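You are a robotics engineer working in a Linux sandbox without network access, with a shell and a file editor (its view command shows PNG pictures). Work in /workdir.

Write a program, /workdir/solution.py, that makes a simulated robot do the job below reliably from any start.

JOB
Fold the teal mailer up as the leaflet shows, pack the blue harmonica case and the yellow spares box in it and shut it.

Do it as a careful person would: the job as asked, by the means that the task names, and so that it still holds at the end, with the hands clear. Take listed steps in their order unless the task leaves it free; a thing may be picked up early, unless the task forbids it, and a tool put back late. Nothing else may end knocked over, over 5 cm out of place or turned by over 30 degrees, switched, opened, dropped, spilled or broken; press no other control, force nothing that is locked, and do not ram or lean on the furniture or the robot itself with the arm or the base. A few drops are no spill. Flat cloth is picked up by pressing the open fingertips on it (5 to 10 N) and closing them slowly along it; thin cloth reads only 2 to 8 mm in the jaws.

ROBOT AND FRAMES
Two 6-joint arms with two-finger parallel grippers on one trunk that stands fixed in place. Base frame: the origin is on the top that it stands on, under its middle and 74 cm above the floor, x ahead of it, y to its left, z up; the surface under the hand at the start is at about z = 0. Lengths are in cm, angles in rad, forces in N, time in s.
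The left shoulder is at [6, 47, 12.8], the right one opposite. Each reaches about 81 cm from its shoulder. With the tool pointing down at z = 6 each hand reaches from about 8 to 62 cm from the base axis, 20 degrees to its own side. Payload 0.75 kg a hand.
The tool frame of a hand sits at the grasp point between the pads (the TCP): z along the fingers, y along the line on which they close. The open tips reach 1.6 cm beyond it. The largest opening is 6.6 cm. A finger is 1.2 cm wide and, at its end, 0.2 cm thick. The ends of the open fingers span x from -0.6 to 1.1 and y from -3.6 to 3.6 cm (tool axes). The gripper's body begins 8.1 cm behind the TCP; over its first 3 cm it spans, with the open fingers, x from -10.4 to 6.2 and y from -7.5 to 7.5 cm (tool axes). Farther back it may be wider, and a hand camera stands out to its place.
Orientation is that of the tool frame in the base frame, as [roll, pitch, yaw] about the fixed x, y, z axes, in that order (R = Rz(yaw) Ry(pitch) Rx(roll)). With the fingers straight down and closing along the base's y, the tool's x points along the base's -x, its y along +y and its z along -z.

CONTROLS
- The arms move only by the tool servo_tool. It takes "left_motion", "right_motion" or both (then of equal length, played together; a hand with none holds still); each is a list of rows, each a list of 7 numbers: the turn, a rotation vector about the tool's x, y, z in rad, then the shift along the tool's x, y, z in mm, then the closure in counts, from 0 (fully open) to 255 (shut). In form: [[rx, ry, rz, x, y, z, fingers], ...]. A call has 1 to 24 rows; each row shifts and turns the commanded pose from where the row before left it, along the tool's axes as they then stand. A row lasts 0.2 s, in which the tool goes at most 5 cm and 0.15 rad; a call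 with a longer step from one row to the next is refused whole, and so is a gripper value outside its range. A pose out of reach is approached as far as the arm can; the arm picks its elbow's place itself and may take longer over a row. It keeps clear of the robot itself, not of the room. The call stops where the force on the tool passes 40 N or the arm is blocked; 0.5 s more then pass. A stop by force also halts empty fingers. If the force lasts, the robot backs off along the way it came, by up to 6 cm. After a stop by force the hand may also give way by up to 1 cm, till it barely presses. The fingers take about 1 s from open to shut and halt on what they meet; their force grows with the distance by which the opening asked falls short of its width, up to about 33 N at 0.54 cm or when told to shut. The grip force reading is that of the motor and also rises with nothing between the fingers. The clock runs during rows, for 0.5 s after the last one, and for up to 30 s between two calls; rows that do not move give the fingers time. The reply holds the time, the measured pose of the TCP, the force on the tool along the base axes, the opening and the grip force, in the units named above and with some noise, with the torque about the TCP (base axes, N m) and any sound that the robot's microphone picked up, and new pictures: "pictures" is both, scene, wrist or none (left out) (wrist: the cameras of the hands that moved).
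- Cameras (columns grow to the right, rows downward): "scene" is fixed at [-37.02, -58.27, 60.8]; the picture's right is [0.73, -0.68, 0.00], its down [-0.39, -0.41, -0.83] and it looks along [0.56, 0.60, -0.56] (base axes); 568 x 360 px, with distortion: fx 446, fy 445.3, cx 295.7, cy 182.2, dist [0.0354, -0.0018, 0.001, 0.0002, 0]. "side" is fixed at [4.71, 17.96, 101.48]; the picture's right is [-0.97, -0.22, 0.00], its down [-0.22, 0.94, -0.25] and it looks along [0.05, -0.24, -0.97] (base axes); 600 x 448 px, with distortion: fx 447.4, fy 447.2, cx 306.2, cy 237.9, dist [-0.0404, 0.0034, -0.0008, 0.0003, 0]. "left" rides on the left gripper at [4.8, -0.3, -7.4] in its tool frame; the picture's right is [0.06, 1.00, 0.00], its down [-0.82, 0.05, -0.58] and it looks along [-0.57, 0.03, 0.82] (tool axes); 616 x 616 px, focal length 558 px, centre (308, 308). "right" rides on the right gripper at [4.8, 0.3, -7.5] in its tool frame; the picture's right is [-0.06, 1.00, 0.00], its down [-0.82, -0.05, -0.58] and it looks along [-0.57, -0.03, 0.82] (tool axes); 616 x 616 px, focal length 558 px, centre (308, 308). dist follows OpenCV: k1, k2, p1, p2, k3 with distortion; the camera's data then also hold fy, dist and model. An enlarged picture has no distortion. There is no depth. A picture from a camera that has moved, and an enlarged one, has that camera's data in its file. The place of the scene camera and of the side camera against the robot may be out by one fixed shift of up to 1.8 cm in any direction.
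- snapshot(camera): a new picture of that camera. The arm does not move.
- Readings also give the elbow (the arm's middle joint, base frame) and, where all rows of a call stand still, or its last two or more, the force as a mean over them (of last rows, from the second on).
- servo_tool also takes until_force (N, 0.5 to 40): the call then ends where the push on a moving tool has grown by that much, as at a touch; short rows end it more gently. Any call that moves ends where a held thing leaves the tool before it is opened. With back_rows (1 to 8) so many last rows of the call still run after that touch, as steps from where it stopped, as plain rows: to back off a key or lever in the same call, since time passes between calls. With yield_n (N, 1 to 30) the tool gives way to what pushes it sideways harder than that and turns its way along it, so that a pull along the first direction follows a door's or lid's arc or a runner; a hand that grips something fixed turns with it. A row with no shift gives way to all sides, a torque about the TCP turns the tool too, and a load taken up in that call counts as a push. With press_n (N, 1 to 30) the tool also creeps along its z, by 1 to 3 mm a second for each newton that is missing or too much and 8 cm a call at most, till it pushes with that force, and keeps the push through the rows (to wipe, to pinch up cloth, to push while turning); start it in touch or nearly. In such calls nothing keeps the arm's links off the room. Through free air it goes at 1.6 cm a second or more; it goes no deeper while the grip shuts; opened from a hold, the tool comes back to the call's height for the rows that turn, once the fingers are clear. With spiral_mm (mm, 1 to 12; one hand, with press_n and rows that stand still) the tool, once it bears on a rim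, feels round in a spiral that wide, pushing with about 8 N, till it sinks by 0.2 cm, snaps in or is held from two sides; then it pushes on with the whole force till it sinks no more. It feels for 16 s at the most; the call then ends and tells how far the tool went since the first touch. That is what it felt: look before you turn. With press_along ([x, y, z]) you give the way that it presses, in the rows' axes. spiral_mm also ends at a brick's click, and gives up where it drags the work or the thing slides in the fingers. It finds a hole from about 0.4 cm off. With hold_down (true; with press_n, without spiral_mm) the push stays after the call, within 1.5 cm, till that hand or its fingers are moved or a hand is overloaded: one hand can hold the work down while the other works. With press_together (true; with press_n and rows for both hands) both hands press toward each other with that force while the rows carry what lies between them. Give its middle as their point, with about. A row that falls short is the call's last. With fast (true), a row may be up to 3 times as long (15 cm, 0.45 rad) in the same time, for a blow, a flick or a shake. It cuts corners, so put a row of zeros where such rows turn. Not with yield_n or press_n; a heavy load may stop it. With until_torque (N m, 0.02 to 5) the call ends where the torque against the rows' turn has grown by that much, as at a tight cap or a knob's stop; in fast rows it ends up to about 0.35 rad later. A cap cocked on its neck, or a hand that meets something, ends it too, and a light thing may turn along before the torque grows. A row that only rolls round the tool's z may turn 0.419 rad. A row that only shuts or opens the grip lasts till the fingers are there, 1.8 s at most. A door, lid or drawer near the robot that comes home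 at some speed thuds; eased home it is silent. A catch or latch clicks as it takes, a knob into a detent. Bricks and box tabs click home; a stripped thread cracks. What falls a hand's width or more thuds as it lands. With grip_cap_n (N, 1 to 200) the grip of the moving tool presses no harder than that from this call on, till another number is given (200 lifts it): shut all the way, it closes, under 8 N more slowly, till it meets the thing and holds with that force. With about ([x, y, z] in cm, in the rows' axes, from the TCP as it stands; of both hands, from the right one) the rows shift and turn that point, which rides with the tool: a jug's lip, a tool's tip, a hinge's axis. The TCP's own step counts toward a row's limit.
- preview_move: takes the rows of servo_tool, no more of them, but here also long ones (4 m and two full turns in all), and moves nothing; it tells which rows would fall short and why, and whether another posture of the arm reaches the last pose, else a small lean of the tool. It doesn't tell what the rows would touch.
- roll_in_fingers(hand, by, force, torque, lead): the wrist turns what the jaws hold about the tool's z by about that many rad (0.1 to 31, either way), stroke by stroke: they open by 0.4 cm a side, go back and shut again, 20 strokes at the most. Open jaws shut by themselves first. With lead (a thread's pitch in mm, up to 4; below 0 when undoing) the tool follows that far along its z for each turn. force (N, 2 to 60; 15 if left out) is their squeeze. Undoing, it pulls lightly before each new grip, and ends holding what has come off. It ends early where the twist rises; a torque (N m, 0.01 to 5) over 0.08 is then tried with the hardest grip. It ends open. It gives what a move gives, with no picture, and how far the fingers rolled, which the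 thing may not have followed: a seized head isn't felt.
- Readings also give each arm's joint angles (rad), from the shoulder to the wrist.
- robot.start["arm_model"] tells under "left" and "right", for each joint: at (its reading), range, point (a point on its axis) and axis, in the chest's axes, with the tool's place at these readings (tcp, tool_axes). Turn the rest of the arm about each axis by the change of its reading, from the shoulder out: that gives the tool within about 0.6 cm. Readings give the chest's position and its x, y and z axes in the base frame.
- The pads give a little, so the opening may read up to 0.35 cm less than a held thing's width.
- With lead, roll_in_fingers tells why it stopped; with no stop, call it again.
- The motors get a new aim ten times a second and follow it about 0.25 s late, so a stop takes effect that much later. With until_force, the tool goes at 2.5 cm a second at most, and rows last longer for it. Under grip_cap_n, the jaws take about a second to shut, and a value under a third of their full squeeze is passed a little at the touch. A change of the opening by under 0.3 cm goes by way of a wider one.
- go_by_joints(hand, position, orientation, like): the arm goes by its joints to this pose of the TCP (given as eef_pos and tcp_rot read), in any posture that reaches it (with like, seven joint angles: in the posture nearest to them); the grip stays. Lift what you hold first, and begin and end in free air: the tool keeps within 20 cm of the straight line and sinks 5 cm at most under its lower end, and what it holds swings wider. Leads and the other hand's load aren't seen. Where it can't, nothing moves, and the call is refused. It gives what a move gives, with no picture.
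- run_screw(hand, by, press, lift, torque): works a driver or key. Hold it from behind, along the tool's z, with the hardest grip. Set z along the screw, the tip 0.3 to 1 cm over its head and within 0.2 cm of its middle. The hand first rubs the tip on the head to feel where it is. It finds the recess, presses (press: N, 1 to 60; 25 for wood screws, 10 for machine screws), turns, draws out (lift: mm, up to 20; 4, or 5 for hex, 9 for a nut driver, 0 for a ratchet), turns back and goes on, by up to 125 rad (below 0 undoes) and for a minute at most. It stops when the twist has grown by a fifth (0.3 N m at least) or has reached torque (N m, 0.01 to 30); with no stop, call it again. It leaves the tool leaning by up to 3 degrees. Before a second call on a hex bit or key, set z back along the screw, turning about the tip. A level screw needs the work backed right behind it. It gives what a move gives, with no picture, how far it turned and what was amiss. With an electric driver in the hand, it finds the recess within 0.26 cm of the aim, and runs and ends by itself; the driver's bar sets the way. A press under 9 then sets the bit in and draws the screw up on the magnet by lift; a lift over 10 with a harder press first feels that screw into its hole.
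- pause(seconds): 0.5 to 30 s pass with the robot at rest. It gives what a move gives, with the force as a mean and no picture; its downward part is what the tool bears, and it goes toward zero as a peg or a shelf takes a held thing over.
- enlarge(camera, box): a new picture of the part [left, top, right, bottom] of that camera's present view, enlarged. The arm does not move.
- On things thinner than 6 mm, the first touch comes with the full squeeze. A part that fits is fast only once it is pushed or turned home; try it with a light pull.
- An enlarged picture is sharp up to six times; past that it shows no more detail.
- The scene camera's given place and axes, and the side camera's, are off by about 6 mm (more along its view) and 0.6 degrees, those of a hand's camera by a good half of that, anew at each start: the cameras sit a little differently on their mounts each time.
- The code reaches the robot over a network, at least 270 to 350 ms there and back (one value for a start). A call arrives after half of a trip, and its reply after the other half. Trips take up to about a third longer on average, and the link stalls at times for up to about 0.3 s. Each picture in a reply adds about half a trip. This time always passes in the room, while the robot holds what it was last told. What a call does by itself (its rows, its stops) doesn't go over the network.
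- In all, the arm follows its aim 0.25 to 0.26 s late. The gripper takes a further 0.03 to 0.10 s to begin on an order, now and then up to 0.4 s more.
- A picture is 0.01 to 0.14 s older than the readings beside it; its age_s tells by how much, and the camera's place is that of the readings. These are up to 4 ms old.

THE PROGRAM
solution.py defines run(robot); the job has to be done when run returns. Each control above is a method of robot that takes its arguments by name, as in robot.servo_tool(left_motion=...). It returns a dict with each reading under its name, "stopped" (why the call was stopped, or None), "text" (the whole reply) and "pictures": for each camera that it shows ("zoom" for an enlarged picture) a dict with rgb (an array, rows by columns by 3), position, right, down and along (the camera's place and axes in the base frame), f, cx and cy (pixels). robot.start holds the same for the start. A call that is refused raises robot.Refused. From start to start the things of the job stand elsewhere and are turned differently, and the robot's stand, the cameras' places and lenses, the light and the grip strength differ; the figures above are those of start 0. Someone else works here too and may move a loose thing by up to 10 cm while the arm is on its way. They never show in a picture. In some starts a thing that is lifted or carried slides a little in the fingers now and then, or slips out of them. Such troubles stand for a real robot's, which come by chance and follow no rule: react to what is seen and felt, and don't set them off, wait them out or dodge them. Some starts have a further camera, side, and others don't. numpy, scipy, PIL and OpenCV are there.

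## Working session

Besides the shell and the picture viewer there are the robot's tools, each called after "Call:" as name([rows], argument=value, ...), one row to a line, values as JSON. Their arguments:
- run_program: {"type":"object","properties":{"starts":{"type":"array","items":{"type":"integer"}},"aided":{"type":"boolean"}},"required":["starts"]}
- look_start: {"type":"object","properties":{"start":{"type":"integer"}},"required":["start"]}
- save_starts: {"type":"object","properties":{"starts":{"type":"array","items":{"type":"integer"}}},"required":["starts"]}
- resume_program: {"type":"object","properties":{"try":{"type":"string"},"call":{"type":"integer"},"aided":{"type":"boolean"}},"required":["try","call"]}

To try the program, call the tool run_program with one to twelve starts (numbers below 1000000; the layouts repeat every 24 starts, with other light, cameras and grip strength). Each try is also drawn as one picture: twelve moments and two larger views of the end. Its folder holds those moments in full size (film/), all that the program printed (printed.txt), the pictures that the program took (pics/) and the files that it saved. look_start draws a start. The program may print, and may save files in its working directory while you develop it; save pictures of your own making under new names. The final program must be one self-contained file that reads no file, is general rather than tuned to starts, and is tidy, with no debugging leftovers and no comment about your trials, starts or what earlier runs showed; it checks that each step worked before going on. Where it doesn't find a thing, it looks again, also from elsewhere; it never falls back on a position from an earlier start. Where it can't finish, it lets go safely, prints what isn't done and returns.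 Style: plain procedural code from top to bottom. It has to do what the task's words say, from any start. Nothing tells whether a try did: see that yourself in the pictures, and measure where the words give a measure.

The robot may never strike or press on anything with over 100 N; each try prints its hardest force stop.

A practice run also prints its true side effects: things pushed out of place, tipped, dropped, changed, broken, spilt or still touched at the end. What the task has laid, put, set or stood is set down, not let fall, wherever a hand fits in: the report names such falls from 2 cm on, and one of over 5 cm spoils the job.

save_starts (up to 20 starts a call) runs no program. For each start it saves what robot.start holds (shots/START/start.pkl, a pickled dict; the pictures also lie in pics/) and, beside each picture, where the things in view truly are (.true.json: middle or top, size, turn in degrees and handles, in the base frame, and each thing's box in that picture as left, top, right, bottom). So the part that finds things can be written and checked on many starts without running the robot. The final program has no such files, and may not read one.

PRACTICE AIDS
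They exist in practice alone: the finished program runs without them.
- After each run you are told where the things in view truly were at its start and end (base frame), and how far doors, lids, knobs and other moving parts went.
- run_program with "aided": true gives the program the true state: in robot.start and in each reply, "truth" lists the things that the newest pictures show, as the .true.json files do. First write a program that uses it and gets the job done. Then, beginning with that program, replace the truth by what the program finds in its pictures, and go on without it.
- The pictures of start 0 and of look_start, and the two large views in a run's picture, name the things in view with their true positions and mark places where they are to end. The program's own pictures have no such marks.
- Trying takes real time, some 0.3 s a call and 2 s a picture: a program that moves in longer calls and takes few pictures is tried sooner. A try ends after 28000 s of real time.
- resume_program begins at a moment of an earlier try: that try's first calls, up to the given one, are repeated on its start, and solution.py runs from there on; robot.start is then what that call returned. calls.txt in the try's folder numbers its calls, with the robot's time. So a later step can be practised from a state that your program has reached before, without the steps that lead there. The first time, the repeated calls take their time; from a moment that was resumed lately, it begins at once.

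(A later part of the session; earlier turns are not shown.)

```bash
cd /workdir && cat src/a_geom.py src/b_card.py src/c_arm.py
```

```text
"""Folds the teal mailer, packs the two goods into it and shuts it.

Lengths are in cm, angles of the card and the tool in degrees, joint angles in rad.
A hand's position is that of its fingertips. The mailer's own axes are u (toward
the lid), v (to the left of that) and z, from the middle of its floor.
"""
import re

import cv2
import numpy as np
from scipy import ndimage
from scipy.optimize import least_squares
from scipy.sparse.csgraph import dijkstra
from scipy.spatial import ConvexHull, cKDTree
from scipy.spatial.transform import Rotation

HANDS = ('left', 'right')
SIDE = {'left': 1, 'right': -1}
OTHER = {'left': 'right', 'right': 'left'}


# ---------------------------------------------------------------- geometry

def sind(a):
    return np.sin(np.radians(a))


def cosd(a):
    return np.cos(np.radians(a))


def unit(v):
    return np.asarray(v, float) / np.linalg.norm(v)


def turn_x(a):
    c, s = np.cos(a), np.sin(a)
    return np.array([[1, 0, 0], [0, c, -s], [0, s, c]])


def turn_y(a):
    c, s = np.cos(a), np.sin(a)
    return np.array([[c, 0, s], [0, 1, 0], [-s, 0, c]])


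def turn_z(a):
    c, s = np.cos(a), np.sin(a)
    return np.array([[c, -s, 0], [s, c, 0], [0, 0, 1]])


def turn(vector):
    return cv2.Rodrigues(np.array(vector, float))[0]


def turn_between(R0, R1):
    return Rotation.from_matrix(R0.T @ R1).as_rotvec()


def lean(azimuth, elevation, roll):
    """Tool axes with the wrist in that direction from the tips; at roll 0 the camera is underneath."""
    a, e, r = np.radians([azimuth, 90 - elevation, roll])
    return turn_z(a) @ turn_y(e) @ turn_z(r) @ np.diag([1., -1, -1])


# ---------------------------------------------------------------- the card

CARD = 0.3
HALF_U, HALF_V, WALL = 5.65, 10.32, 7.3
EAR_V, LID_V, LID_U, TUCK_U = 10.0, 9.2, 12.95, 23.92


def mirrored(half):
    return half + [(u, -v) for u, v in half[::-1]]


def oblong(u0, u1, v0, v1):
    return [(u0, v0), (u1, v0), (u1, v1), (u0, v1)]


def cut_panels():
    """name: (parent, point on the crease, axis of the crease, outline), all in the flat blank."""
    panels = {
        'floor': (None, None, None, oblong(-HALF_U, HALF_U, -HALF_V, HALF_V)),
        'front': ('floor', (-HALF_U, 0), (0, 1), mirrored(
            [(-HALF_U, EAR_V), (-LID_U, EAR_V), (-LID_U, 1.1), (-12.2, 0.8), (-11.85, 0.01)])),
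        'back': ('floor', (HALF_U, 0), (0, -1), oblong(HALF_U, LID_U, -EAR_V, EAR_V)),
        'lid': ('back', (LID_U, 0), (0, -1), oblong(LID_U, TUCK_U, -LID_V, LID_V)),
        'tuck': ('lid', (TUCK_U, 0), (0, -1), mirrored(
            [(TUCK_U, 8.72), (28.2, 8.72), (29.1, 8.55), (29.85, 8.05), (30.35, 7.3), (30.52, 6.4)]))}
    ear = [(5.95, EAR_V), (5.95, 14.8), (6.35, 15.2), (11.1, 15.2), (12.5, 12.8), (12.7, EAR_V)]
    wing = [(13.2, LID_V), (13.3, 10.1), (13.65, 11.1), (14.25, 12.2), (15.1, 13.3), (16.3, 14.45),
            (17.8, 15.55), (20.95, 15.55), (23.2, LID_V)]
    for side, s in SIDE.items():
        for name, parent, v, outline in (
                ('back ear', 'back', EAR_V, ear),
                ('front ear', 'front', EAR_V, [(-u, v) for u, v in ear]),
                ('wing', 'lid', LID_V, wing),
                ('outer', 'floor', HALF_V, oblong(-5.75, 5.75, HALF_V, 17.62)),
                ('top', side + ' outer', 17.62, oblong(-5.35, 5.35, 17.62, 18.3)),
                ('inner', side + ' top', 18.3, [(-5.33, 18.3), (5.33, 18.3), (5.05, 25.4), (-5.05, 25.4)])):
            panels[f'{side} {name}'] = (parent, (0, s * v), (s, 0), [(a, s * b) for a, b in outline])
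    return panels


PANELS = cut_panels()
HULLS = {name: ConvexHull(panel[3]).equations for name, panel in PANELS.items()}
BOX = {'place': np.zeros(3), 'folds': {}}


def box_frame(place=None):
    x, y, heading = BOX['place'] if place is None else place
    return turn_z(np.radians(heading)), np.array([x, y, 0.])


def panel_frames(folds):
    """For each panel the turn and shift that take it from the flat blank's mid-plane to the mailer's axes."""
    frames = {'floor': (np.eye(3), np.array([0, 0, CARD / 2]))}
    for name, (parent, point, axis, _) in list(PANELS.items())[1:]:
        R, t = frames[parent]
        point = np.array([*point, 0.])
        H = turn(np.radians(folds.get(name, 0)) * np.array([*axis, 0.]))
        frames[name] = (R @ H, t + R @ (point - H @ point))
    return frames


def on_panel(name, folds, point):
    R, t = panel_frames(folds)[name]
    return R @ point + t


# ---------------------------------------------------------------- the arms

TIP, OPEN = 1.6, 6.6
UPPER_ARM, ELBOW_KINK, FOREARM, HAND = np.hypot(30, 6), np.arctan2(6, 30), 30.0, 21.6
LOW = np.array([-3.054, -1.815, 0.035, -3.054, -1.832, -3.054])
HIGH = np.array([3.054, 1.221, 3.106, 3.054, 2.199, 3.054])
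SLACK = np.array([2.5, 17, 7, 3.5, 4, 3.5]) / 1000
STIFFNESS = np.array([145, 200, 330, 100, 133, 30]) * 100.0
ARM = {hand: {} for hand in HANDS}
LAST = {}


def shoulder(hand):
    return np.array([6, 47 * SIDE[hand], 12.8])


def forward(hand, q):
    """Fingertips, tool axes, and a point on and the axis of each joint."""
    m = -SIDE[hand]
    base = turn_z(m * q[0])
    upper = base @ turn_y(q[1])
    elbow = shoulder(hand) + upper @ [6, 0, 30]
    fore = upper @ turn_y(q[2] - np.pi / 2)
    wrist = elbow + FOREARM * fore[:, 0]
    rolled = fore @ turn_x(m * q[3])
    bent = rolled @ turn_y(q[4])
    R = bent @ turn_x(m * q[5]) @ turn_y(np.pi / 2)
    points = [shoulder(hand), shoulder(hand), elbow, wrist, wrist, wrist]
    axes = [m * base[:, 2], base[:, 1], base[:, 1], m * fore[:, 0], rolled[:, 1], m * bent[:, 0]]
    return wrist + HAND * R[:, 2], R, np.array(points), np.array(axes)


def inverse(hand, tip, R, near=None):
    """Joint angles for that pose; of the two postures of the wrist the one nearer to `near`."""
    m = -SIDE[hand]
    w = tip - HAND * R[:, 2] - shoulder(hand)
    d = min(np.linalg.norm(w), UPPER_ARM + FOREARM - 0.01)
    yaw = np.arctan2(w[1], w[0])
    rise = np.arccos((UPPER_ARM ** 2 + d * d - FOREARM ** 2) / (2 * UPPER_ARM * d))
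    q1 = np.arctan2(np.hypot(w[0], w[1]), w[2]) - rise - ELBOW_KINK
    q2 = np.pi - np.arccos((UPPER_ARM ** 2 + FOREARM ** 2 - d * d) / (2 * UPPER_ARM * FOREARM)) + ELBOW_KINK
    M = (turn_z(yaw) @ turn_y(q1 + q2 - np.pi / 2)).T @ R @ turn_y(-np.pi / 2)
    both = [np.array([m * yaw, q1, q2, m * np.arctan2(s * M[1, 0], -s * M[2, 0]),
                      s * np.arccos(np.clip(M[0, 0], -1, 1)), m * np.arctan2(s * M[0, 1], s * M[0, 2])])
            for s in (1, -1)]
    return both[0] if near is None else min(both, key=lambda q: np.abs(q - near).sum())


def read_joints(hand, reply=None):
    reply = reply or LAST
    R = Rotation.from_euler('xyz', reply[hand + '_tcp_rot']).as_matrix()
    return inverse(hand, reply[hand + '_eef_pos'] + TIP * R[:, 2], R, np.delete(reply[hand + '_joint angles'], 2))


def hand_pose(hand):
    """Where the hand truly is: the readings, with the joints' zero errors taken out."""
    return forward(hand, read_joints(hand) + ARM[hand]['zero'])[:2]


def take_over(hand, opening):
    """Go on from where the arm is read to be."""
    arm, q = ARM[hand], read_joints(hand)
    arm.update(sent=forward(hand, q)[:2], q=q + arm['zero'], aim=(*hand_pose(hand), opening, np.zeros(3)),
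               lag=np.zeros(6), travel=np.zeros(6), trim=np.zeros(6))


def wake(robot):
    LAST.update(robot.start)
    for hand in HANDS:
        ARM[hand].update(zero=np.zeros(6), sag=np.zeros(6))
        take_over(hand, OPEN)


def command_for(hand, aim):
    """The pose to ask for: the aim, led by as much as friction, sag and the wanted push will hold the arm back."""
    arm = ARM[hand]
    tip, R, _, push = aim
    q = inverse(hand, tip, R, arm['q'])
    step = q - arm['q']
    lag = np.clip(arm['lag'] + step / 0.002, -1, 1)
    travel = np.where(np.abs(lag) < 1, 0, arm['travel'] * (lag == arm['lag']) + np.abs(step))
    trim = arm['trim'] * np.exp(-np.abs(step).max() / 0.3) * np.clip(1 - np.abs(lag - arm['lag']), 0, 1)
    _, _, points, axes = forward(hand, q)
    strain = np.sum(axes * np.cross(tip - points, push), axis=1) / STIFFNESS
    arm.update(q=q, aim=aim, lag=lag, travel=travel, trim=trim)
    return forward(hand, q - arm['zero'] + SLACK * lag + trim + arm['sag'] + strain)[:2]


def rows_for(aims):
    """The rows that take the hands to their next aims: one, or as many as the step's length needs."""
    steps, rows = {}, {}
    for hand, aim in aims.items():
        tip0, R0 = ARM[hand]['sent']
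        tip1, R1 = ARM[hand]['sent'] = command_for(hand, aim)
        steps[hand] = turn_between(R0, R1), R0.T @ (tip1 - TIP * R1[:, 2] - tip0 + TIP * R0[:, 2])
    n = 1 + int(max(max(np.linalg.norm(a) / 0.148, np.linalg.norm(b) / 4.9) for a, b in steps.values()))
    for hand, (swing, shift) in steps.items():
        fingers = round(255 * (1 - aims[hand][2] / OPEN))
        rows[hand] = [[float(x) for x in (*(swing / n), *(turn(-swing * i / n) @ shift * 10 / n), fingers)]
                      for i in range(n)]
    return rows


def play(robot, tracks, **options):
    """Send each hand's aims, a row apart. False if the robot stopped on the way."""
    rows, source = {hand: [] for hand in tracks}, []
    for k, aims in enumerate(zip(*tracks.values())):
        for hand, more in rows_for(dict(zip(tracks, aims))).items():
            rows[hand] += more
        source += [k] * len(more)
    LAST['heard'] = ''
    for first in range(0, len(source), 24):
        LAST.update(robot.servo_tool(**{h + '_motion': r[first:first + 24] for h, r in rows.items()}, **options))
        LAST['heard'] += LAST['text']
        if LAST['stopped'] or 'out of reach' in LAST['text']:
            row = re.search(r'stopped in row (\d+)', LAST['text'])
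            k = source[min(first + (int(row[1]) if row else 24), len(source)) - 1]
            for hand in tracks:
                take_over(hand, tracks[hand][k][2])
            card_gave_way = 'left the tool' in LAST['text'] and not LAST.get('carrying')
            rest = {hand: track[k + 1:] for hand, track in tracks.items()}
            return card_gave_way and play(robot, rest, **options)
    return True


def learn_sag(hand):
    """After a free move: note how far each joint that has moved well hangs behind."""
    arm = ARM[hand]
    miss = arm['q'] - arm['zero'] - read_joints(hand)
    gain = np.where(arm['travel'] > 0.015, [.3, .6, .4, .2, .3, .2], 0)
    arm['sag'] = np.clip(arm['sag'] + gain * miss, -0.02, 0.02)


def between(hand, start, q0, goal, by_joints):
    """The poses from one aim to the next, as a function of the share gone."""
    q1 = inverse(hand, *goal[:2])
    swing = turn_between(start[1], goal[1])
    return lambda t: (start[0] + t * (goal[0] - start[0]),
                      forward(hand, q0 + t * (q1 - q0))[1] if by_joints else start[1] @ turn(t * swing),
                      goal[2], start[3] + t * (goal[3] - start[3]))


def move(robot, ways, speed=15, by_joints=False, **options):
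    """Take each hand through its list of aims (tips, axes, opening, push), in step with the other hand."""
    tracks = {hand: [ARM[hand]['aim']] for hand in ways}
    for k in range(max(map(len, ways.values()))):
        paths, rows = {}, 1
        for hand, way in ways.items():
            start, goal = tracks[hand][-1], way[min(k, len(way) - 1)]
            paths[hand] = between(hand, start, inverse(hand, *start[:2]), goal, by_joints)
            axes = [paths[hand](t)[1] for t in np.linspace(0, 1, 9)]
            swing = 8 * max(np.linalg.norm(turn_between(a, b)) for a, b in zip(axes, axes[1:]))
            rows = max(rows, np.linalg.norm(goal[0] - start[0]) / (0.2 * speed), swing / 0.115)
        rows = int(np.ceil(rows - 1e-6))
        for hand in ways:
            tracks[hand] += [paths[hand](i / rows) for i in range(1, rows + 1)]
    return play(robot, {hand: track[1:] for hand, track in tracks.items()}, **options)


def settle(robot, *hands, within=0.15):
    """Work off what the arms still miss their aims by."""
    for _ in range(3):
        off = [h for h in hands if np.linalg.norm(hand_pose(h)[0] - ARM[h]['aim'][0]) > within]
        if not off:
            return
        for hand in off:
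            arm = ARM[hand]
            miss = arm['q'] - arm['zero'] - read_joints(hand)
            lag = np.where(np.abs(miss) > 0.002, np.sign(miss), arm['lag'])
            arm.update(trim=np.where(np.abs(lag - arm['lag']) < 0.5, arm['trim'] + 0.9 * miss, 0), lag=lag)
        play(robot, {hand: [ARM[hand]['aim']] * 2 for hand in off})


def aim_at(point, R, opening=0.0, push=(0, 0, 0), finger=0, place=None):
    """An aim from figures in the mailer's axes; with `finger` (1 or -1) the point is that finger's tip."""
    B, origin = box_frame(place)
    return origin + B @ (point - R @ [0.3, finger * (opening / 2 + 0.1), 0]), B @ R, opening, B @ push


def shifted(hand, shift, opening=None):
    """The hand's present aim, moved along the base's axes and without any push."""
    tip, R, now, _ = ARM[hand]['aim']
    return tip + shift, R, now if opening is None else opening, np.zeros(3)
```

```bash
cd /workdir && cat src/d_way.py dev/harness.py dev/prim.py
```

```text
# ---------------------------------------------------------------- free ways

ROOM = {'leaflet': (np.array([1., 0]), 40.0)}
KEEP_OUT = np.array([[(-8, 14, -9), (28, 38, 3.2)],       # where the tray with the goods may stand
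                     [(17, 32, -9), (52, 58, 15)],        # the bench's left end
                     [(17, -90, -9), (52, -49, 6)]])      # the bench's right end


def shell(x, y, back, step=1.3):
    """Points on the faces of a block, in tool axes from the fingertips."""
    grid = np.stack(np.meshgrid(*[np.linspace(a, b, 2 + int((b - a) / step)) for a, b in (x, y, back)],
                                indexing='ij'), -1)
    outside = np.ones(grid.shape[:3], bool)
    outside[1:-1, 1:-1, 1:-1] = False
    return grid[outside] * [1, 1, -1]


GRIPPER = np.vstack([shell((-2.3, 2.3), (-7.5, 7.5), (9.2, 11.3)), shell((4.1, 6.2), (-1.5, 1.5), (8.7, 10.5)),
                     shell((-11.7, -6.5), (-2.2, 2.2), (11.2, 15.3), 2), shell((-6, -3), (-2.2, 2.2), (11.5, 13), 2),
                     shell((-4, 2.5), (-3.5, 3.5), (12, 23), 2.5)])
FINGER = np.array([(x, y, -back) for back, thick in ((0, 0.15), (1.3, 0.7), (2.7, 1.3), (4, 1.85), (5.5, 2.4), (7, 2.6))
                   for x in (-0.2 - 0.35 * back, 0.85 + 0.28 * back) for y in (0, thick)])


def hand_points(hand, q, opening):
    tip, R, joints, axes = forward(hand, q)
    finger = FINGER + [0, opening / 2, 0]
    ring = [3.3 * (cosd(a) * axes[2] + sind(a) * np.cross(axes[2], axes[3])) for a in range(0, 360, 60)]
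    forearm = (np.linspace(joints[2], joints[3], 10)[:, None] + ring).reshape(-1, 3)
    return np.vstack([tip + np.vstack([finger, finger * [1, -1, 1], GRIPPER]) @ R.T, forearm])


def gaps_to_card(points):
    B, origin = box_frame()
    points, gaps = (points - origin) @ B, np.full(len(points), 4.0)
    for name, (R, t) in panel_frames(BOX['folds']).items():
        close = np.flatnonzero(np.abs((points - t) @ R[:, 2]) < 4)
        local, edges = (points[close] - t) @ R, HULLS[name]
        beside = np.max(local[:, :2] @ edges[:, :2].T + edges[:, 2], axis=1, initial=0)
        gaps[close] = np.minimum(gaps[close], np.hypot(beside, local[:, 2]))
    return gaps


def clearances(hand, aims):
    """For each aim, how near the hand comes to the card, the room, the other arm or the end of a joint."""
    joints = np.array([inverse(hand, *aim[:2]) for aim in aims])
    P = np.vstack([hand_points(hand, q, aim[2]) for q, aim in zip(joints, aims)])
    x, y, z = P.T
    other = ARM[OTHER[hand]]
    normal, edge = ROOM['leaflet']
    gaps = np.min([
        z, gaps_to_card(P),
        np.hypot(x + 0.27 * np.maximum(z - 8, 0), y) - np.where(z < 10, 6, 3.5),
        np.hypot(x - 6, np.abs(y) - 47) - np.where(z < 3, 11, np.where(z < 20, 7.5, -9)),
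        np.max([y - 19, z - 27, edge + 0.55 * z - P[:, :2] @ normal], axis=0),
        *[np.maximum(low - P, P - high).max(axis=1) for low, high in KEEP_OUT],
        cKDTree(hand_points(OTHER[hand], other['q'], other['aim'][2])).query(P, distance_upper_bound=6)[0] - 1.5,
    ], axis=0).reshape(len(aims), -1).min(axis=1)
    stretch = [np.linalg.norm(forward(hand, q)[0] - aim[0]) for q, aim in zip(joints, aims)]
    return np.min([gaps, 15 * np.minimum(joints - LOW, HIGH - joints).min(axis=1), 12 * (joints[:, 4] - 0.1),
                   12 * (2.85 - joints[:, 2]), 4 - 20 * np.array(stretch)], axis=0)


def toll(gaps):
    return 1 + 1000 * np.exp(-3 * np.maximum(gaps, -0.5))


def free_way(hand, goal):
    """The cheapest way over a net of poses round both ends; nearness to anything makes a stretch dear."""
    start = (*ARM[hand]['aim'][:3], np.zeros(3))
    B, s = box_frame()[0], SIDE[hand]
    turning = between(hand, start, inverse(hand, *start[:2]), goal, True)
    near = [B @ d for d in ((0, 0, 4), (0, 5 * s, 2), (-4, 0, 3))]
    far = [B @ d for d in ((0, 0, 10), (0, 9 * s, 6), (-6, 0, 11), (-5, 7 * s, 11), (0, 15 * s, 9), (5, 9 * s, 12),
                           (-3, 3 * s, 19))]
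    poses = []
    for end in (start, goal):
        poses += [(end[0] + d, *end[1:]) for d in near + [-7 * end[1][:, 2]]]
        poses += [(end[0] + d, turning(t)[1], *end[2:]) for d in far for t in (0, 0.5, 1)]
    poses = [start, goal] + [pose for pose, gap in zip(poses, clearances(hand, poses)) if gap > 0.6]
    joints, tips = np.array([inverse(hand, *pose[:2]) for pose in poses]), np.array([pose[0] for pose in poses])
    lengths = 1 + np.linalg.norm(tips[:, None] - tips, axis=2) + 10 * np.abs(joints[:, None] - joints)[..., 3:].max(axis=2)
    costs, known = lengths.copy(), set()
    while True:
        after, route = dijkstra(costs, indices=1, return_predecessors=True)[1], [0]
        while route[-1] != 1:
            route.append(after[route[-1]])
        fresh = [leg for leg in zip(route, route[1:]) if leg not in known]
        if not fresh:
            return [poses[k] for k in route[1:]]
        a, b = fresh[-(len(known) % 2)]
        path = between(hand, poses[a], joints[a], poses[b], True)
        shares = np.linspace(0, 1, 2 + int(lengths[a, b] / 1.6), endpoint=False)
        costs[a, b] = costs[b, a] = lengths[a, b] * toll(clearances(hand, [path(t + shares[1] / 2) for t in shares])).mean()
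        known.add((a, b))


def travel(robot, hand, goal):
    arrived = move(robot, {hand: free_way(hand, goal)}, speed=20, by_joints=True)
    learn_sag(hand)
    return arrived

# ---- development harness
import pickle, copy, sys, traceback, time
np.set_printoptions(precision=2, suppress=True, linewidth=200)
DQ9={'left':np.radians([0.53,0.64,-0.75,-1.99,0.57,1.57]),'right':np.radians([-0.47,0.48,-0.31,-0.33,1.38,-2.16])}
TRUTH={}; LOG=[]; DEV={}
STATE=[k for k in ('ARM','BOX','TRUTH','DEV','CAL','ROOM') if k in globals()]
TN={'back wall':'back','front wall':'front','lid':'lid','tuck flap':'tuck'}
for s_ in HANDS:
    for a_,b_ in (('back ear',)*2,('front ear',)*2,('lid wing','wing'),('outer wall','outer'),('wall top','top'),('inner wall','inner')): TN[f'{s_} {a_}']=f'{s_} {b_}'
def angles(r):
    s=''
    for t in sorted(r.get('truth',[]),key=lambda t:t['name']):
        if t['name']=='teal mailer': s+=f" box{t['centre']} yaw{t['yaw']+90:.0f}"+(f" tilt{t['tilt']}" if t['tilt'] else '')
        elif 'now' in t and abs(t['now'])>=1.5: s+=' '+''.join(w[0] for w in t['name'].split()[2:]).upper()+f"={t['now']:.0f}"
    return s
class Logged:
    def __init__(s,robot,n=0): s.r=robot; s.start=robot.start; s.Refused=robot.Refused; s.n=n
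    def __getattr__(s,name):
        f=getattr(s.r,name)
        def call(**kw):
            st=[fr for fr in traceback.extract_stack()[:-1] if fr.name not in ('play','move','<listcomp>','<dictcomp>')]
            tag='/'.join(fr.name for fr in st[-2:] if fr.name not in('run','main'))+f':{st[-1].lineno}'
            DEV['tag']=tag
            r=f(**kw); s.n+=1
            for t in r.get('truth',[]) if r.get('pictures') else []: TRUTH[t['name']]=t
            LOG.append(dict(n=s.n,tag=tag,r=r,aim={h:ARM[h]['aim'] for h in HANDS},box=copy.deepcopy(BOX),arm=copy.deepcopy(ARM),kw=kw))
            line=f"{s.n} t={r.get('clock')} {tag}"
            if name=='servo_tool':
                LAST.update(r); B,c=box_frame()
                for h in HANDS:
                    if h+'_motion' in kw:
                        p,R=hand_pose(h); e=B.T@(p-ARM[h]['aim'][0]); p=B.T@(p+0.3*R[:,0]-c)
                        f1=lambda v,d:' '.join(f'{x:.{d}f}' for x in v)
                        line+=f" | {h[0]} {f1(p,1)} e {f1(e*10,0)} F {f1(r[h+'_ft_force'],0)} w {r[h+'_width']:.2f}"
                line+=' '+' '.join(l for l in r['text'].split('\n') if not l.startswith(('left_','right_','chest','clock','stops so far','left joints','right joints')))
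            if r.get('pictures'): line+=' '+str(kw.get('camera',''))+angles(r)
            if not DEV.get('quiet'): print(line)
            return r
        return call
def mark(robot,name):
    LOG.append(dict(mark=name,n=robot.n,state=copy.deepcopy({k:globals()[k] for k in STATE})))
    print(f'=== mark {name} at call {robot.n}')
def zoom(robot,P=(3,0,4),rad=20,cam='side'):
    B,o=box_frame(); P=o+B@P
    c=DEV['cams'][cam]; d=P-c['position']; z=d@c['along']; q=[c['cx']+c['f']*(d@c['right'])/z,c['cy']+c['f']*(d@c['down'])/z]
    k=rad*c['f']/np.linalg.norm(d); H,W=c['rgb'].shape[:2]
    return robot.enlarge(camera=cam,box=[int(np.clip(q[0]-k*1.3,0,W-20)),int(np.clip(q[1]-k*0.9,0,H-20)),int(np.clip(q[0]+k*1.3,20,W)),int(np.clip(q[1]+k*0.9,20,H))])
def true_box():
    t=TRUTH['teal mailer']; BOX['place']=np.array([*t['centre'][:2],t['yaw']+90.])
def run(robot):
    robot=Logged(robot); stage=None
    if RESUME:
        import glob
        e=[e for e in pickle.load(open(glob.glob(f'/workdir/runs/{RESUME[0]}*/log.pkl')[0],'rb')) if e.get('mark')==RESUME[1]][-1]
        for k,v in e['state'].items(): globals()[k].update(v)
        LAST.update(robot.start); robot.n=e['n']; stage=RESUME[1]; LOG.append(e)
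    else:
        DEV['cams']=robot.start['pictures']; TRUTH.update({t['name']:t for t in robot.start.get('truth',[])}); wake(robot)
        LOG.append(dict(n=0,tag='start',r=robot.start))
    try:
        names=[f.__name__ for f in STEPS]
        for f in STEPS[names.index(stage)+1 if stage else 0:]:
            f(robot); mark(robot,f.__name__)
    except Exception: traceback.print_exc(file=sys.stdout)
    finally:
        if not DEV.get('dry'): pickle.dump(LOG,open('log.pkl','wb')); print('\n'*3000)
def V(*a): return np.array(a,float)
def see(robot,*a):
    zoom(robot,*a)
    if not DEV.get('dry'):
        true_box()
        for k,n in TN.items():
            if 'teal mailer '+k in [t['name'] for t in LOG[-1]['r']['truth']]: BOX['folds'][n]=TRUTH['teal mailer '+k]['now']
def F(**k):
    f=dict(BOX['folds']); f.update({a.replace('_',' '):b for a,b in k.items()}); return f
def at(aim,folds):
    if DEV.get('dry'): DEV.setdefault('ff',{})[tuple(np.round(aim[0],4))]=folds
    return aim
def hold(robot,h,uv,R,force=9,w=OPEN):
    travel(robot,h,aim_at(V(*uv,1.5),R,w)); settle(robot,h,within=0.4)
    move(robot,{h:[aim_at(V(*uv,0.35),R,w),aim_at(V(*uv,0.35),R,w,V(0,0,-force))]},speed=3)
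END={'back':1,'front':-1}
def flap_aim(hinge,az,roll):
    def A(a,r,el,w,dz=0,F=0,shut=False):
        R=lean(az,el,roll); tip,R,_,push=aim_at(V(*hinge,0.05+dz)+r*V(cosd(az)*cosd(a),sind(az)*cosd(a),sind(a)),R,w,V(0,0,-F),-np.sign(R[2,1]))
        return tip,R,0 if shut else w,push
    return A
def width(h,dry): return dry if DEV.get('dry') else LAST[h+'_width']
def pry(robot,h,A,r,cap=6,el=80):
    travel(robot,h,A(0,r+0.7,el,OPEN,3)); move(robot,{h:[A(0,r+0.7,el,OPEN,1)]}); settle(robot,h,within=0.25)
    move(robot,{h:[A(0,r+0.7,el,OPEN,0,3),A(0,r-0.1,el,OPEN,0,2)]},speed=3)
    move(robot,{h:[A(0,r-0.3,el,5.0,0,2,True)]*2},speed=1,grip_cap_n=cap)
    if width(h,5)<3.8:
        print('PRY missed'); move(robot,{h:[A(0,r+1,el,OPEN,0.5)]*3},speed=3,grip_cap_n=200); return True
    move(robot,{h:[A(a,r-0.35+a/150,el,5.0,0,0,True) for a in (3,12,24,36,48,50,50,50)]},speed=15)
    ok=width(h,5)>0.12
    move(robot,{h:[A(50,r+0.7,el,OPEN)]*2},speed=5,grip_cap_n=200)
    return ok
def shovel(robot,h,A,r):
    move(robot,{h:[A(0,r+1.1,48,OPEN,3),A(0,r+1.1,48,OPEN,0.45)]},by_joints=True); settle(robot,h,within=0.25); zoom(robot)
    return move(robot,{h:[A(0,r-1.1,48,OPEN,0.45)]+[A(a,r-1.1,48,OPEN) for a in (20,35,48)]+[A(48,r-2.4,50,3.5)]},speed=4)
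def grab(robot,h,A,r,pinch):
    for k in range(3):
        if pry(robot,h,A,r) and shovel(robot,h,A,r):
            move(robot,{h:pinch},speed=3)
            if width(h,0.3)>0.1: return
        print('PRY failed'); see(robot)
    assert 0
```

```bash
cd /workdir && cat dev/e15.py
```

```text
def setup(robot):
    true_box()
    for h in HANDS: ARM[h]['zero']=DQ9[h]; take_over(h,OPEN)
    Rh=lean(-90,80,0)
    travel(robot,'left',aim_at(V(9,17,8),lean(90,65,90),OPEN))
    hold(robot,'right',(0,0),Rh)
    BOX['place']=V(9,-16,0)
    move(robot,{'right':[aim_at(V(0,0,0.35),Rh,OPEN,V(0,0,-11))]},speed=5)
    hold(robot,'right',(9.5,-5),Rh); see(robot)
ROLL={'back':90,'front':90}
def ear(wall,bw,e,phi,w=0,f=0,out=0):
    d=END[wall]; n=f'left {wall} ear'; folds=F(**{wall:bw,n:e}); R=panel_frames(folds)[n][0]@lean(90-d*phi,0,ROLL[wall])
    return at(aim_at(on_panel(n,folds,V(9*d,12.8,-0.25*abs(f)))-out*R[:,2],R,w,finger=f),folds)
def pinch_ear(robot,wall,phi,e=55):
    A=flap_aim((9,10),90,90); E=lambda *a:ear(wall,*a); f=-np.sign(lean(90,45,ROLL[wall])[2,1])
    grab(robot,'left',A,5.2,[E(0,e,0,3.5,f)]+[E(0,e,phi,w,f) for w in (3.5,2.5,1.5,0.6)]+[E(0,e,phi)]*3)
def back_up(robot):
    pinch_ear(robot,'back',40)
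    travel(robot,'right',aim_at(V(12,-19,7),lean(-60,60,0)))
    move(robot,{'left':[ear('back',b,55-b/6.5,40) for b in range(5,66,5)]},speed=4); BOX['folds']['back']=65
def carry(robot):
    ROOM['leaflet']=(V(1,0),44.); wall='back'; E=lambda b:np.interp(b,[65,90,110,130,150],[0,-15,-32,-45,-50])
    BOX['place']=place=V(27.3,-18,6); BOX['folds'].update({'back':65,'left back ear':45})
    move(robot,{'left':[ear('back',65,45,40)]+[ear('back',65,e,40) for e in range(40,-1,-5)],'right':[shifted('right',V(0,-2,6))]},speed=8)
    move(robot,{'left':[ear(wall,x,E(x),40) for x in range(68,161,4)]},speed=5); BOX['folds'].update({wall:143,'left back ear':-40}); BOX['place']=place+V(-2.8,0.6,-11); see(robot)
    P=lambda a,up=0:at(aim_at(on_panel(wall,{wall:a},V(HALF_U+5.8,-4,-0.25))+V(0,0,up),lean(-60,65,-30)),F(**{wall:a}))
    travel(robot,'right',P(141,2)); move(robot,{'right':[P(157)]},speed=3); zoom(robot); robot.pause(seconds=2)
    move(robot,{'right':[P(143,3)]},speed=6); hold(robot,'right',(1,-17.3),lean(-55,52,0),11,0)
    BOX['place']=place+V(-1,0.2,-4)
    move(robot,{'left':[ear(wall,x,E(x),40) for x in range(152,127,-4)]},speed=5,grip_cap_n=10); zoom(robot)
    move(robot,{'left':[ear(wall,x,E(x),40) for x in range(124,107,-4)]},speed=5,grip_cap_n=4); zoom(robot)
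    move(robot,{'left':[ear(wall,x,E(x),40,w) for x,w in ((106,0.6),(102,1),(98,1.5),(94,2),(90,3),(90,4))]+[ear(wall,90,-15,40,4,out=5)]},speed=5,grip_cap_n=200)
    BOX['folds'].update({wall:86,'left back ear':-10}); BOX['place']=place+V(-3,0.6,-11); see(robot)
def front_lift(robot):
    R=lean(88,40,0); A=lambda u,v,z,F=0:aim_at(V(u,v,z),R,OPEN,V(0,0,-F))
    move(robot,{'left':[A(4.5,13,3.5),A(3.3,9.8,0.9)]},speed=6); settle(robot,'left',within=0.3)
    move(robot,{'left':[A(2.5,9.8,0.7),A(2.5,9.8,0.35),A(2.5,9.8,0.35,11)]},speed=3); see(robot)
    for k in range(3):
        ok=pry(robot,'right',flap_aim((-HALF_U,7.5),180,90),WALL); see(robot)
        if ok: break
    BOX['folds']['front']=23
def front_up(robot):
    def P(a,force=0,out=0):
        R=lean(240,65,120); b=max(a,95); E=lambda a:V(-cosd(a),0,sind(a))
        return at(aim_at(V(-HALF_U,7,0.15)+WALL*E(a)-1.2*E(b)+(0.3+out)*E(b-90),R,0,force*E(a+90)),F(front=max(a,28)))
    hold(robot,'left',(0,16.6),lean(90,48,0),11); see(robot)
    travel(robot,'right',P(30,out=2))
    move(robot,{'right':[P(12,out=0.7)]},speed=6); settle(robot,'right',within=0.3)
    assert move(robot,{'right':[P(a) for a in range(20,151,5)]},speed=6); zoom(robot)
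    move(robot,{'right':[P(150,force=12)]}); robot.pause(seconds=6); zoom(robot)
    move(robot,{'right':[P(a) for a in range(150,84,-10)]+[P(80,out=1.5)]},speed=8); BOX['folds'].update({'front':87,'left front ear':0}); see(robot)
def hold_front(robot,h):
    s=SIDE[h]; A=lambda z,w,du=0:aim_at(V(-HALF_U+du,s*5.5,z),lean(s*90,70,180),w)
    travel(robot,h,A(9.5,3.5,-0.6)); move(robot,{h:[A(5,3.5,-0.4),A(4.8,3.5)]},speed=6); settle(robot,h,within=0.2)
    move(robot,{h:[A(4.8,w) for w in (2.5,1.5,0.6,0,0)]+[A(4.6,0)]}); BOX['folds']['front']=90; see(robot); assert width(h,1)>0.1
SWEEP={'left back':[[70, 45, -40], [90, 40, -15], [95, 45, 0], [95, 50, 20], [120, 50, 10], [140, 50, -10]],
       'left front':[[135, 65, 30], [130, 55, 35], [145, 50, 10], [130, 50, 35], [120, 50, 45], [120, 60, 55]]}
def sweep_aim(side,wall,e,l=3.9,up=0):
    d=END[wall]; n=f'{side} {wall} ear'; f=dict(BOX['folds']); f[n]=e
    R=lean(*[np.interp(e,[-30,5,40,75,110,150],c) for c in zip(*SWEEP[f'{side} {wall}'])])
    return at(aim_at(on_panel(n,f,V(d*(HALF_U+np.interp(e,[-30,35,95],[2,2,3.5])),SIDE[side]*(EAR_V+l),-0.5))+V(0,0,up),R),f if e>0 else F())
def sweep(robot,side,wall):
    S=lambda *a,**k:sweep_aim(side,wall,*a,**k)
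    travel(robot,side,S(-50 if (side,wall)==('right','front') else -35))
    move(robot,{side:[S(e) for e in range(-30,71,10)]},speed=6); zoom(robot)
    move(robot,{side:[S(e) for e in range(80,151,10)]},speed=6); robot.pause(seconds=3); zoom(robot)
    move(robot,{side:[S(e) for e in range(140,59,-20)]},speed=8); BOX['folds'][f'{side} {wall} ear']=80; see(robot)
def left_ears(robot):
    hold_front(robot,'right'); travel(robot,'left',aim_at(V(2,22,8),lean(75,55,0)))
    BOX['place']=V(23,-18,0); move(robot,{'right':[aim_at(V(-HALF_U,-5.5,4.6),lean(-90,70,180))]},speed=5); settle(robot,'right'); see(robot)
    sweep(robot,'left','back'); sweep(robot,'left','front')
def raise_side(robot):
    h='left'; s=1; A=flap_aim((-3,s*18.3),s*90,s*90)
    def W(o,i,w=0,f=0,out=0):
        fo=F(**{h+' outer':o,h+' top':i/2,h+' inner':i/2}); R=lean(s*90,o+i,s*90)
        return at(aim_at(on_panel(h+' inner',fo,V(-3,s*23.1,-0.25*f))-out*R[:,2],R,w,finger=-f*np.sign(R[2,1])),fo)
    grab(robot,h,A,7.35,[W(0,50,w,1) for w in (3.5,2.5,1.5,0.6)]+[W(0,50)]*3); zoom(robot)
    move(robot,{h:[W(o,50-0.5*o) for o in range(5,71,5)]+[W(70,15)]*5},speed=6); zoom(robot)
    move(robot,{h:[W(60,18),W(50,20),W(45,22)]+[W(45,22,2.5)]*3+[W(45,22,2.5,out=4)]},speed=6); BOX['folds'].update({h+' outer':38,h+' top':20,h+' inner':0}); see(robot)
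def nudge(robot):
    def N(wall,a):
        h,v,R={'back':(11.5,10.5,lean(60,40,-50)),'front':(6.3,7,lean(165,63,40))}[wall]
        return at(aim_at(on_panel(wall,{wall:a},V(END[wall]*(HALF_U+h),v,-0.45)),R),F(**{wall:max(a,75)}))
    for wall in ['back']:
        travel(robot,'left',N(wall,58)); move(robot,{'left':[N(wall,a) for a in (75,92)]},speed=4); zoom(robot); move(robot,{'left':[N(wall,70)]},speed=6); BOX['folds'][wall]=86
    see(robot)
def roll_aim(h,o,b,l=4.3,off=0.25,zo=3.1):
    s=SIDE[h]; top=min(0.6*b,70); fo=F(**{h+' outer':o,h+' top':top,h+' inner':b-top}); p=on_panel(h+' inner',fo,V(-1.5,s*(18.3+l),-off))
    dv,dz=10.55-s*p[1],p[2]-zo
    el,w=(np.interp(o+b,[50,110,150,185],[64,52,52,47]),OPEN) if b<100 else (np.degrees(np.arctan2(dv,dz)),min(OPEN,np.hypot(dv,dz)-0.2))
    R=lean(s*90,el,-s*90)
    return at(aim_at(p,R,w,finger=-np.sign(R[1,1]*s)),fo)
def roll1(robot):
    h='left'; A=lambda *a,**k:roll_aim(h,*a,**k)
    travel(robot,h,A(30,20,off=1))
    move(robot,{h:[A(o,20) for o in range(40,91,10)]+[A(90,b) for b in range(30,101,10)]},speed=5); zoom(robot)
def roll2(robot):
    h='left'; s=1; A=lambda *a,**k:roll_aim(h,*a,**k)
    for bs in ((110,120,130,140),(146,152,158),(162,)):
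        move(robot,{h:[A(90,b) for b in bs]},speed=2)
    zoom(robot)
    def C(el,w,z=1.3,shut=False):
        R=lean(s*90,el,-s*90); a=aim_at(V(-1.3,s*10.6,z),R,w,finger=np.sign(R[1,1]*s)); return a[0],a[1],0 if shut else w,a[3]
    move(robot,{h:[C(75,OPEN,3.1)]*2+[C(90,OPEN,3.1),C(90,OPEN)]},speed=5); zoom(robot)
    for ws in ((5.5,4.5,3.5),(2.5,1.8)):
        move(robot,{h:[C(90,w) for w in ws]},speed=2); zoom(robot)
    move(robot,{h:[C(90,0.9,shut=True)]*2},speed=2); zoom(robot)
    move(robot,{h:[C(97,0.9,0.9,shut=True)]*2},speed=2); zoom(robot)
    move(robot,{h:[C(90,0.9,0.9,shut=True)]*2},speed=2); zoom(robot)
    move(robot,{h:[shifted(h,V(0,0,0),5)]*3}); BOX['folds'].update({h+' outer':90,h+' top':90,h+' inner':90}); see(robot)

SWEEP['right back']=[[-100, 45, 40], [-90, 35, 10], [-85, 35, 10], [-100, 35, 0], [-110, 35, -15], [-120, 35, -15]]
SWEEP['right front']=[[-85, 45, 15], [-85, 40, 5], [-90, 40, -15], [-90, 40, -10], [-95, 35, -20], [-85, 32, -30]]
def wall_grip(h,w=0,z=1.3,F=0): s=SIDE[h]; return aim_at(V(-1.3,s*10.0,z),lean(s*90,90,-s*90),w,V(0,0,-F))
def slide(robot,h,place):
    BOX['place']=V(*place); move(robot,{h:[wall_grip(h)]},speed=8); settle(robot,h,within=0.3); move(robot,{h:[wall_grip(h,F=4)]})
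def to_left(robot):
    BOX['folds'].update({'left outer':90,'left top':90,'left inner':90})
    move(robot,{'left':[wall_grip('left',3)]+[wall_grip('left')]*4,'right':[shifted('right',V(0,0,0),3.5)]*4+[shifted('right',V(0,-2,7),3.5)]})
    slide(robot,'left',(26,-3,6)); see(robot)
def right_ears(robot):
    sweep(robot,'right','back'); sweep(robot,'right','front')
def lift_side(robot,h):
    s=SIDE[h]; A=flap_aim((-3,s*18.3),s*90,s*90)
    def W(o,i,w=0,f=0,out=0):
        fo=F(**{h+' outer':o,h+' top':i/2,h+' inner':i/2}); R=lean(s*90,o+i,s*90)
        return at(aim_at(on_panel(h+' inner',fo,V(-3,s*23.1,-0.25*f))-out*R[:,2],R,w,finger=-f*np.sign(R[2,1])),fo)
    grab(robot,h,A,7.35,[W(0,50,w,1) for w in (3.5,2.5,1.5,0.6)]+[W(0,50)]*3); zoom(robot)
    move(robot,{h:[W(o,50-0.5*o) for o in range(5,71,5)]+[W(70,15)]*5},speed=6); zoom(robot)
    move(robot,{h:[W(60,18),W(50,20),W(45,22)]+[W(45,22,2.5)]*3+[W(45,22,2.5,out=4)]},speed=6); BOX['folds'].update({h+' outer':38,h+' top':20,h+' inner':0}); see(robot)
def right_raise(robot):
    lift_side(robot,'right')
def roll_aim2(h,o,b,off=0.25):
    s=SIDE[h]; top=min(0.6*b,80); fo=F(**{h+' outer':o,h+' top':top,h+' inner':b-top})
    l=np.interp(b,[30,100,170],[4.6,5.2,6.0]); p=on_panel(h+' inner',fo,V(-1.3,s*(18.3+l),-off))
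    R=lean(s*90,np.interp(o+b,[50,185,235],[62,62,90]),-s*90)
    return at(aim_at(p,R,OPEN if b<90 else min(OPEN,10.6-s*p[1]),finger=-np.sign(R[1,1]*s)),fo)
def roll(robot,h):
    s=SIDE[h]; A=lambda *a,**k:roll_aim2(h,*a,**k)
    travel(robot,h,A(30,20,off=1))
    move(robot,{h:[A(o,20) for o in range(40,91,10)]},speed=6); zoom(robot)
    move(robot,{h:[A(90,b) for b in range(30,101,10)]},speed=5); zoom(robot)
    move(robot,{h:[A(90,b) for b in range(110,151,10)]},speed=3); zoom(robot)
    move(robot,{h:[A(90,b) for b in range(155,176,5)]},speed=2); zoom(robot)
    C=lambda el,z:aim_at(V(-1.3,s*10.05,z),lean(s*90,el,-s*90))
    move(robot,{h:[C(90,1.3)]*3},speed=2); zoom(robot)
    move(robot,{h:[C(97,0.9),C(90,0.9)]},speed=2); zoom(robot)
    move(robot,{h:[shifted(h,V(0,0,0),5)]*3}); BOX['folds'].update({h+' outer':90,h+' top':90,h+' inner':90}); see(robot); move(robot,{h:[shifted(h,V(0,0,0),5)]*3}); move(robot,{h:[C(90,1.3)]*3}); move(robot,{h:[shifted(h,V(0,0,0),5)]*3})
def right_roll(robot):
    slide(robot,'left',(26,-3,-10)); see(robot); roll(robot,'right')

def pack_one(robot,name,size,u,tilt):
    t=TRUTH[name]; c=V(*t['centre'][:2],0); deep=min(1.5,size[2]-0.6); z=0.4+size[2]-deep
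    R=min((lean(t['yaw']+k,90,0) for k in (0,180)),key=lambda R:abs(inverse('left',c,R)[5]))
    G=lambda z,w:(c+V(0,0,z)-0.3*R[:,0],R,w,np.zeros(3))
    travel(robot,'left',G(6,OPEN)); move(robot,{'left':[G(z+1,6),G(z,6)]},speed=6); settle(robot,'left',within=0.2)
    move(robot,{'left':[G(z,0)]*4}); dz=hand_pose('left')[0][2]-0.4
    move(robot,{'left':[G(13,0)]},speed=12)
    P=lambda u,z,k,w=0:aim_at(V(u,0,z),turn_y(-np.radians(k))@lean(90,90,0),w)
    z=CARD+dz*cosd(tilt)+size[1]/2*sind(tilt)
    move(robot,{'left':[aim_at(V(-4,8,13),lean(90,90,0)),P(-2.5,11,0)]},by_joints=True)
    move(robot,{'left':[P(-2.2+0.14*tilt,7,tilt),P(u-0.4,z+1.5,tilt)]},speed=6); settle(robot,'left'); zoom(robot)
    move(robot,{'left':[P(u,z,tilt)]},speed=3); settle(robot,'left',within=0.3)
    move(robot,{'left':[P(u-0.01*tilt,z,tilt,size[1]+0.6)]*4}); zoom(robot)
    move(robot,{'left':[P(-2.2+0.14*tilt,7,tilt,size[1]+0.6),P(-2.5,10,0,size[1]+0.6)]},speed=8); see(robot); print(TRUTH[name])
def pack(robot):
    move(robot,{'right':[aim_at(V(-2,-10,9.5),lean(-90,90,90),5)]}); travel(robot,'right',aim_at(V(-3,-24,10),lean(-90,90,90),5))
    move(robot,{'left':[shifted('left',V(0,0,0),4)]*3+[aim_at(V(-2,10,10),lean(90,90,-90),4)]}); see(robot)
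    pack_one(robot,'yellow spares box',(16.8,3.8,1.8),3.2,20); pack_one(robot,'blue harmonica case',(17,4,2.8),-1,0)
def corner_grip(h,z=3,w=0): s=SIDE[h]; return aim_at(V(-2.5-0.36*(z-3),s*10,z),turn_y(-np.radians(20))@lean(s*90,90,-s*90),w)
def hold_wall(robot,h):
    travel(robot,h,corner_grip(h,9.5,3.2)); settle(robot,h,within=0.3); move(robot,{h:[corner_grip(h,4,3.2)]},speed=8); settle(robot,h,within=0.2)
    move(robot,{h:[corner_grip(h,4,0)]*4}); see(robot)
def tuck_aim(t,w=0,out=0,lid=0):
    f=F(tuck=t,lid=lid); R=panel_frames(f)['tuck'][0]@lean(90,0,TROLL)
    return at(aim_at(on_panel('tuck',f,V(TUCK_U+3,6.8+out,0)),R,w),f)
TROLL=-90
def fold_tuck(robot):
    T=tuck_aim
    travel(robot,'left',T(0,5,4.5)); hold_wall(robot,'right'); BOX['place']=V(24.5,-3,0); move(robot,{'right':[corner_grip('right',4)],'left':[T(0,5,4.5)]},speed=5); see(robot); move(robot,{'left':[T(0,5)]},speed=8); settle(robot,'left',within=0.3); move(robot,{'left':[T(0)]*5}); zoom(robot)
    move(robot,{'left':[T(t) for t in range(6,61,6)]}); zoom(robot)
    move(robot,{'left':[T(t) for t in range(66,109,6)]}); zoom(robot)
    move(robot,{'left':[T(t) for t in range(102,57,-6)]+[T(56,2.5)]*3+[T(56,2.5,5)]}); BOX['folds']['tuck']=55; see(robot)

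def wing_aim(h,e,w=0,out=0):
    s=SIDE[h]; f=F(**{h+' wing':e}); R=panel_frames(f)[h+' wing'][0]@lean(s*np.interp(e,[50,105],[34,42]),0,s*90)
    return at(aim_at(on_panel(h+' wing',f,V(LID_U+5.9,s*(LID_V+4.6),0))-out*R[:,2],R,w),f)
def fold_wing(robot,h):
    W=lambda *a:wing_aim(h,*a)
    travel(robot,h,W(0,5,4.5)); move(robot,{h:[W(0,5)]},speed=8); settle(robot,h,within=0.3); move(robot,{h:[W(0)]*5}); zoom(robot)
    move(robot,{h:[W(e) for e in range(5,106,5)]}); zoom(robot)
    move(robot,{h:[W(e) for e in range(102,59,-6)]+[W(60,2.5)]*3+[W(60,2.5,5)]}); BOX['folds'][h+' wing']=60; see(robot)
def let_wall(robot,h): move(robot,{h:[corner_grip(h,4,3.2)]*3+[corner_grip(h,9.5,3.2)]})
def wings(robot):
    fold_wing(robot,'left'); hold_wall(robot,'left'); let_wall(robot,'right'); fold_wing(robot,'right')
def straddle(h,lid,e,out=0,up=0):
    s=SIDE[h]; f=F(**{'lid':lid,'left wing':e,'right wing':e,'tuck':55+0.5*lid})
    a=on_panel(h+' wing',f,V(LID_U+7.6,s*(LID_V+3.0),-0.2)); b=on_panel('tuck',f,V(TUCK_U+2.5,s*6.3,-0.2-up))
    b[1]=a[1]-s*2.3
    y=unit(b-a); g=V(0,s,lid/130); z=-unit(g-y*(y@g)); x=np.cross(y,z); k=np.sign(x[0])*SFLIP
    return at(aim_at(a-out*z,np.c_[k*x,k*y,z],min(OPEN,np.linalg.norm(b-a)-0.2),finger=-k),f)
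SFLIP=-1
def sync(robot,h):
    print(robot.preview_move(**{h+'_motion':[[0,0,0,0,0,0,100]]})['text'])
    ARM[h].update(sag=np.zeros(6),trim=np.zeros(6)); tip,R=ARM[h]['sent']=command_for(h,ARM[h]['aim'])
    r=robot.go_by_joints(hand=h,position=[float(x) for x in tip-TIP*R[:,2]],orientation=[float(x) for x in Rotation.from_matrix(R).as_euler('xyz')]); LAST.update(r)
    print('SYNC',r['clock'],[l for l in r['text'].split('\n') if not l.startswith(('left','right','chest'))],1000*(read_joints(h)-inverse(h,tip,R)))
def wings_in(robot):
    let_wall(robot,'left'); sync(robot,'left'); sync(robot,'right'); L=BOX['folds'].get('lid',0)
    for h in HANDS: travel(robot,h,straddle(h,L,55,2.5,1.5))
    settle(robot,*HANDS,within=0.3); zoom(robot)
    for way in ([(L,e,0,1.5) for e in (55,70,85,100)],[(l,102) for l in range(int(L),27,4)],[(l,102) for l in range(30,43,4)],[(l,98) for l in range(46,59,4)]):
        move(robot,{h:[straddle(h,*a) for a in way] for h in HANDS},speed=3); zoom(robot)
    move(robot,{h:[straddle(h,56,72),straddle(h,45,72,0,1.5),straddle(h,40,72,4,1.5)] for h in HANDS},speed=5); BOX['folds'].update({'lid':40,'left wing':88,'right wing':88}); see(robot)

def tuck_in(robot):
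    K=lambda u,z:aim_at(V(u,0,z),turn_y(np.radians(20))@lean(-90,90,90),OPEN)
    travel(robot,'right',K(8.5,6)); settle(robot,'right',within=0.3); move(robot,{'right':[K(6.6,6)]},speed=3); see(robot)
    def Q(lid,t,out=0,free=0,f=0):
        fo=F(back=90,lid=lid,tuck=t); a=on_panel('tuck',fo,V(TUCK_U+3.6,0,-0.25)); b=on_panel('lid',fo,V(TUCK_U-1.7,0,-0.25))
        a=a+free*(b+V(-6.5,0,1.5)-a)
        y=unit(b-a); g=V(-0.5,0.5,0.7); z=-unit(g-y*(y@g)); x=np.cross(y,z); k=np.sign(x[1])
        return at(aim_at(b-out*z,np.c_[k*x,k*y,z],min(OPEN,np.linalg.norm(b-a)-0.2),V(0,0,-f),finger=k),fo)
    travel(robot,'left',Q(34,50,3)); settle(robot,'left',within=0.3)
    for way in ([(30,50),(42,53)],[(42+t/20-2.5,t) for t in range(60,111,10)],[(l,110) for l in (50,54,58)],[(l,109) for l in (62,66,69)],[(69+8*k,109,0,k) for k in (0.25,0.5,0.75,1)],[(l,100,0,1) for l in (80,85,91)],[(91,100,0,1,8)]*10):
        move(robot,{'left':[Q(*a) for a in way]},speed=3); zoom(robot)
    move(robot,{'left':[Q(90,100,6,1)],'right':[K(8.5,14)]},speed=6); see(robot); robot.pause(seconds=10); see(robot)
STEPS=[setup,back_up,carry,front_lift,front_up,left_ears,raise_side,nudge,roll1,roll2,to_left,right_ears,right_raise,right_roll,pack,fold_tuck,wings,wings_in,tuck_in]
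```

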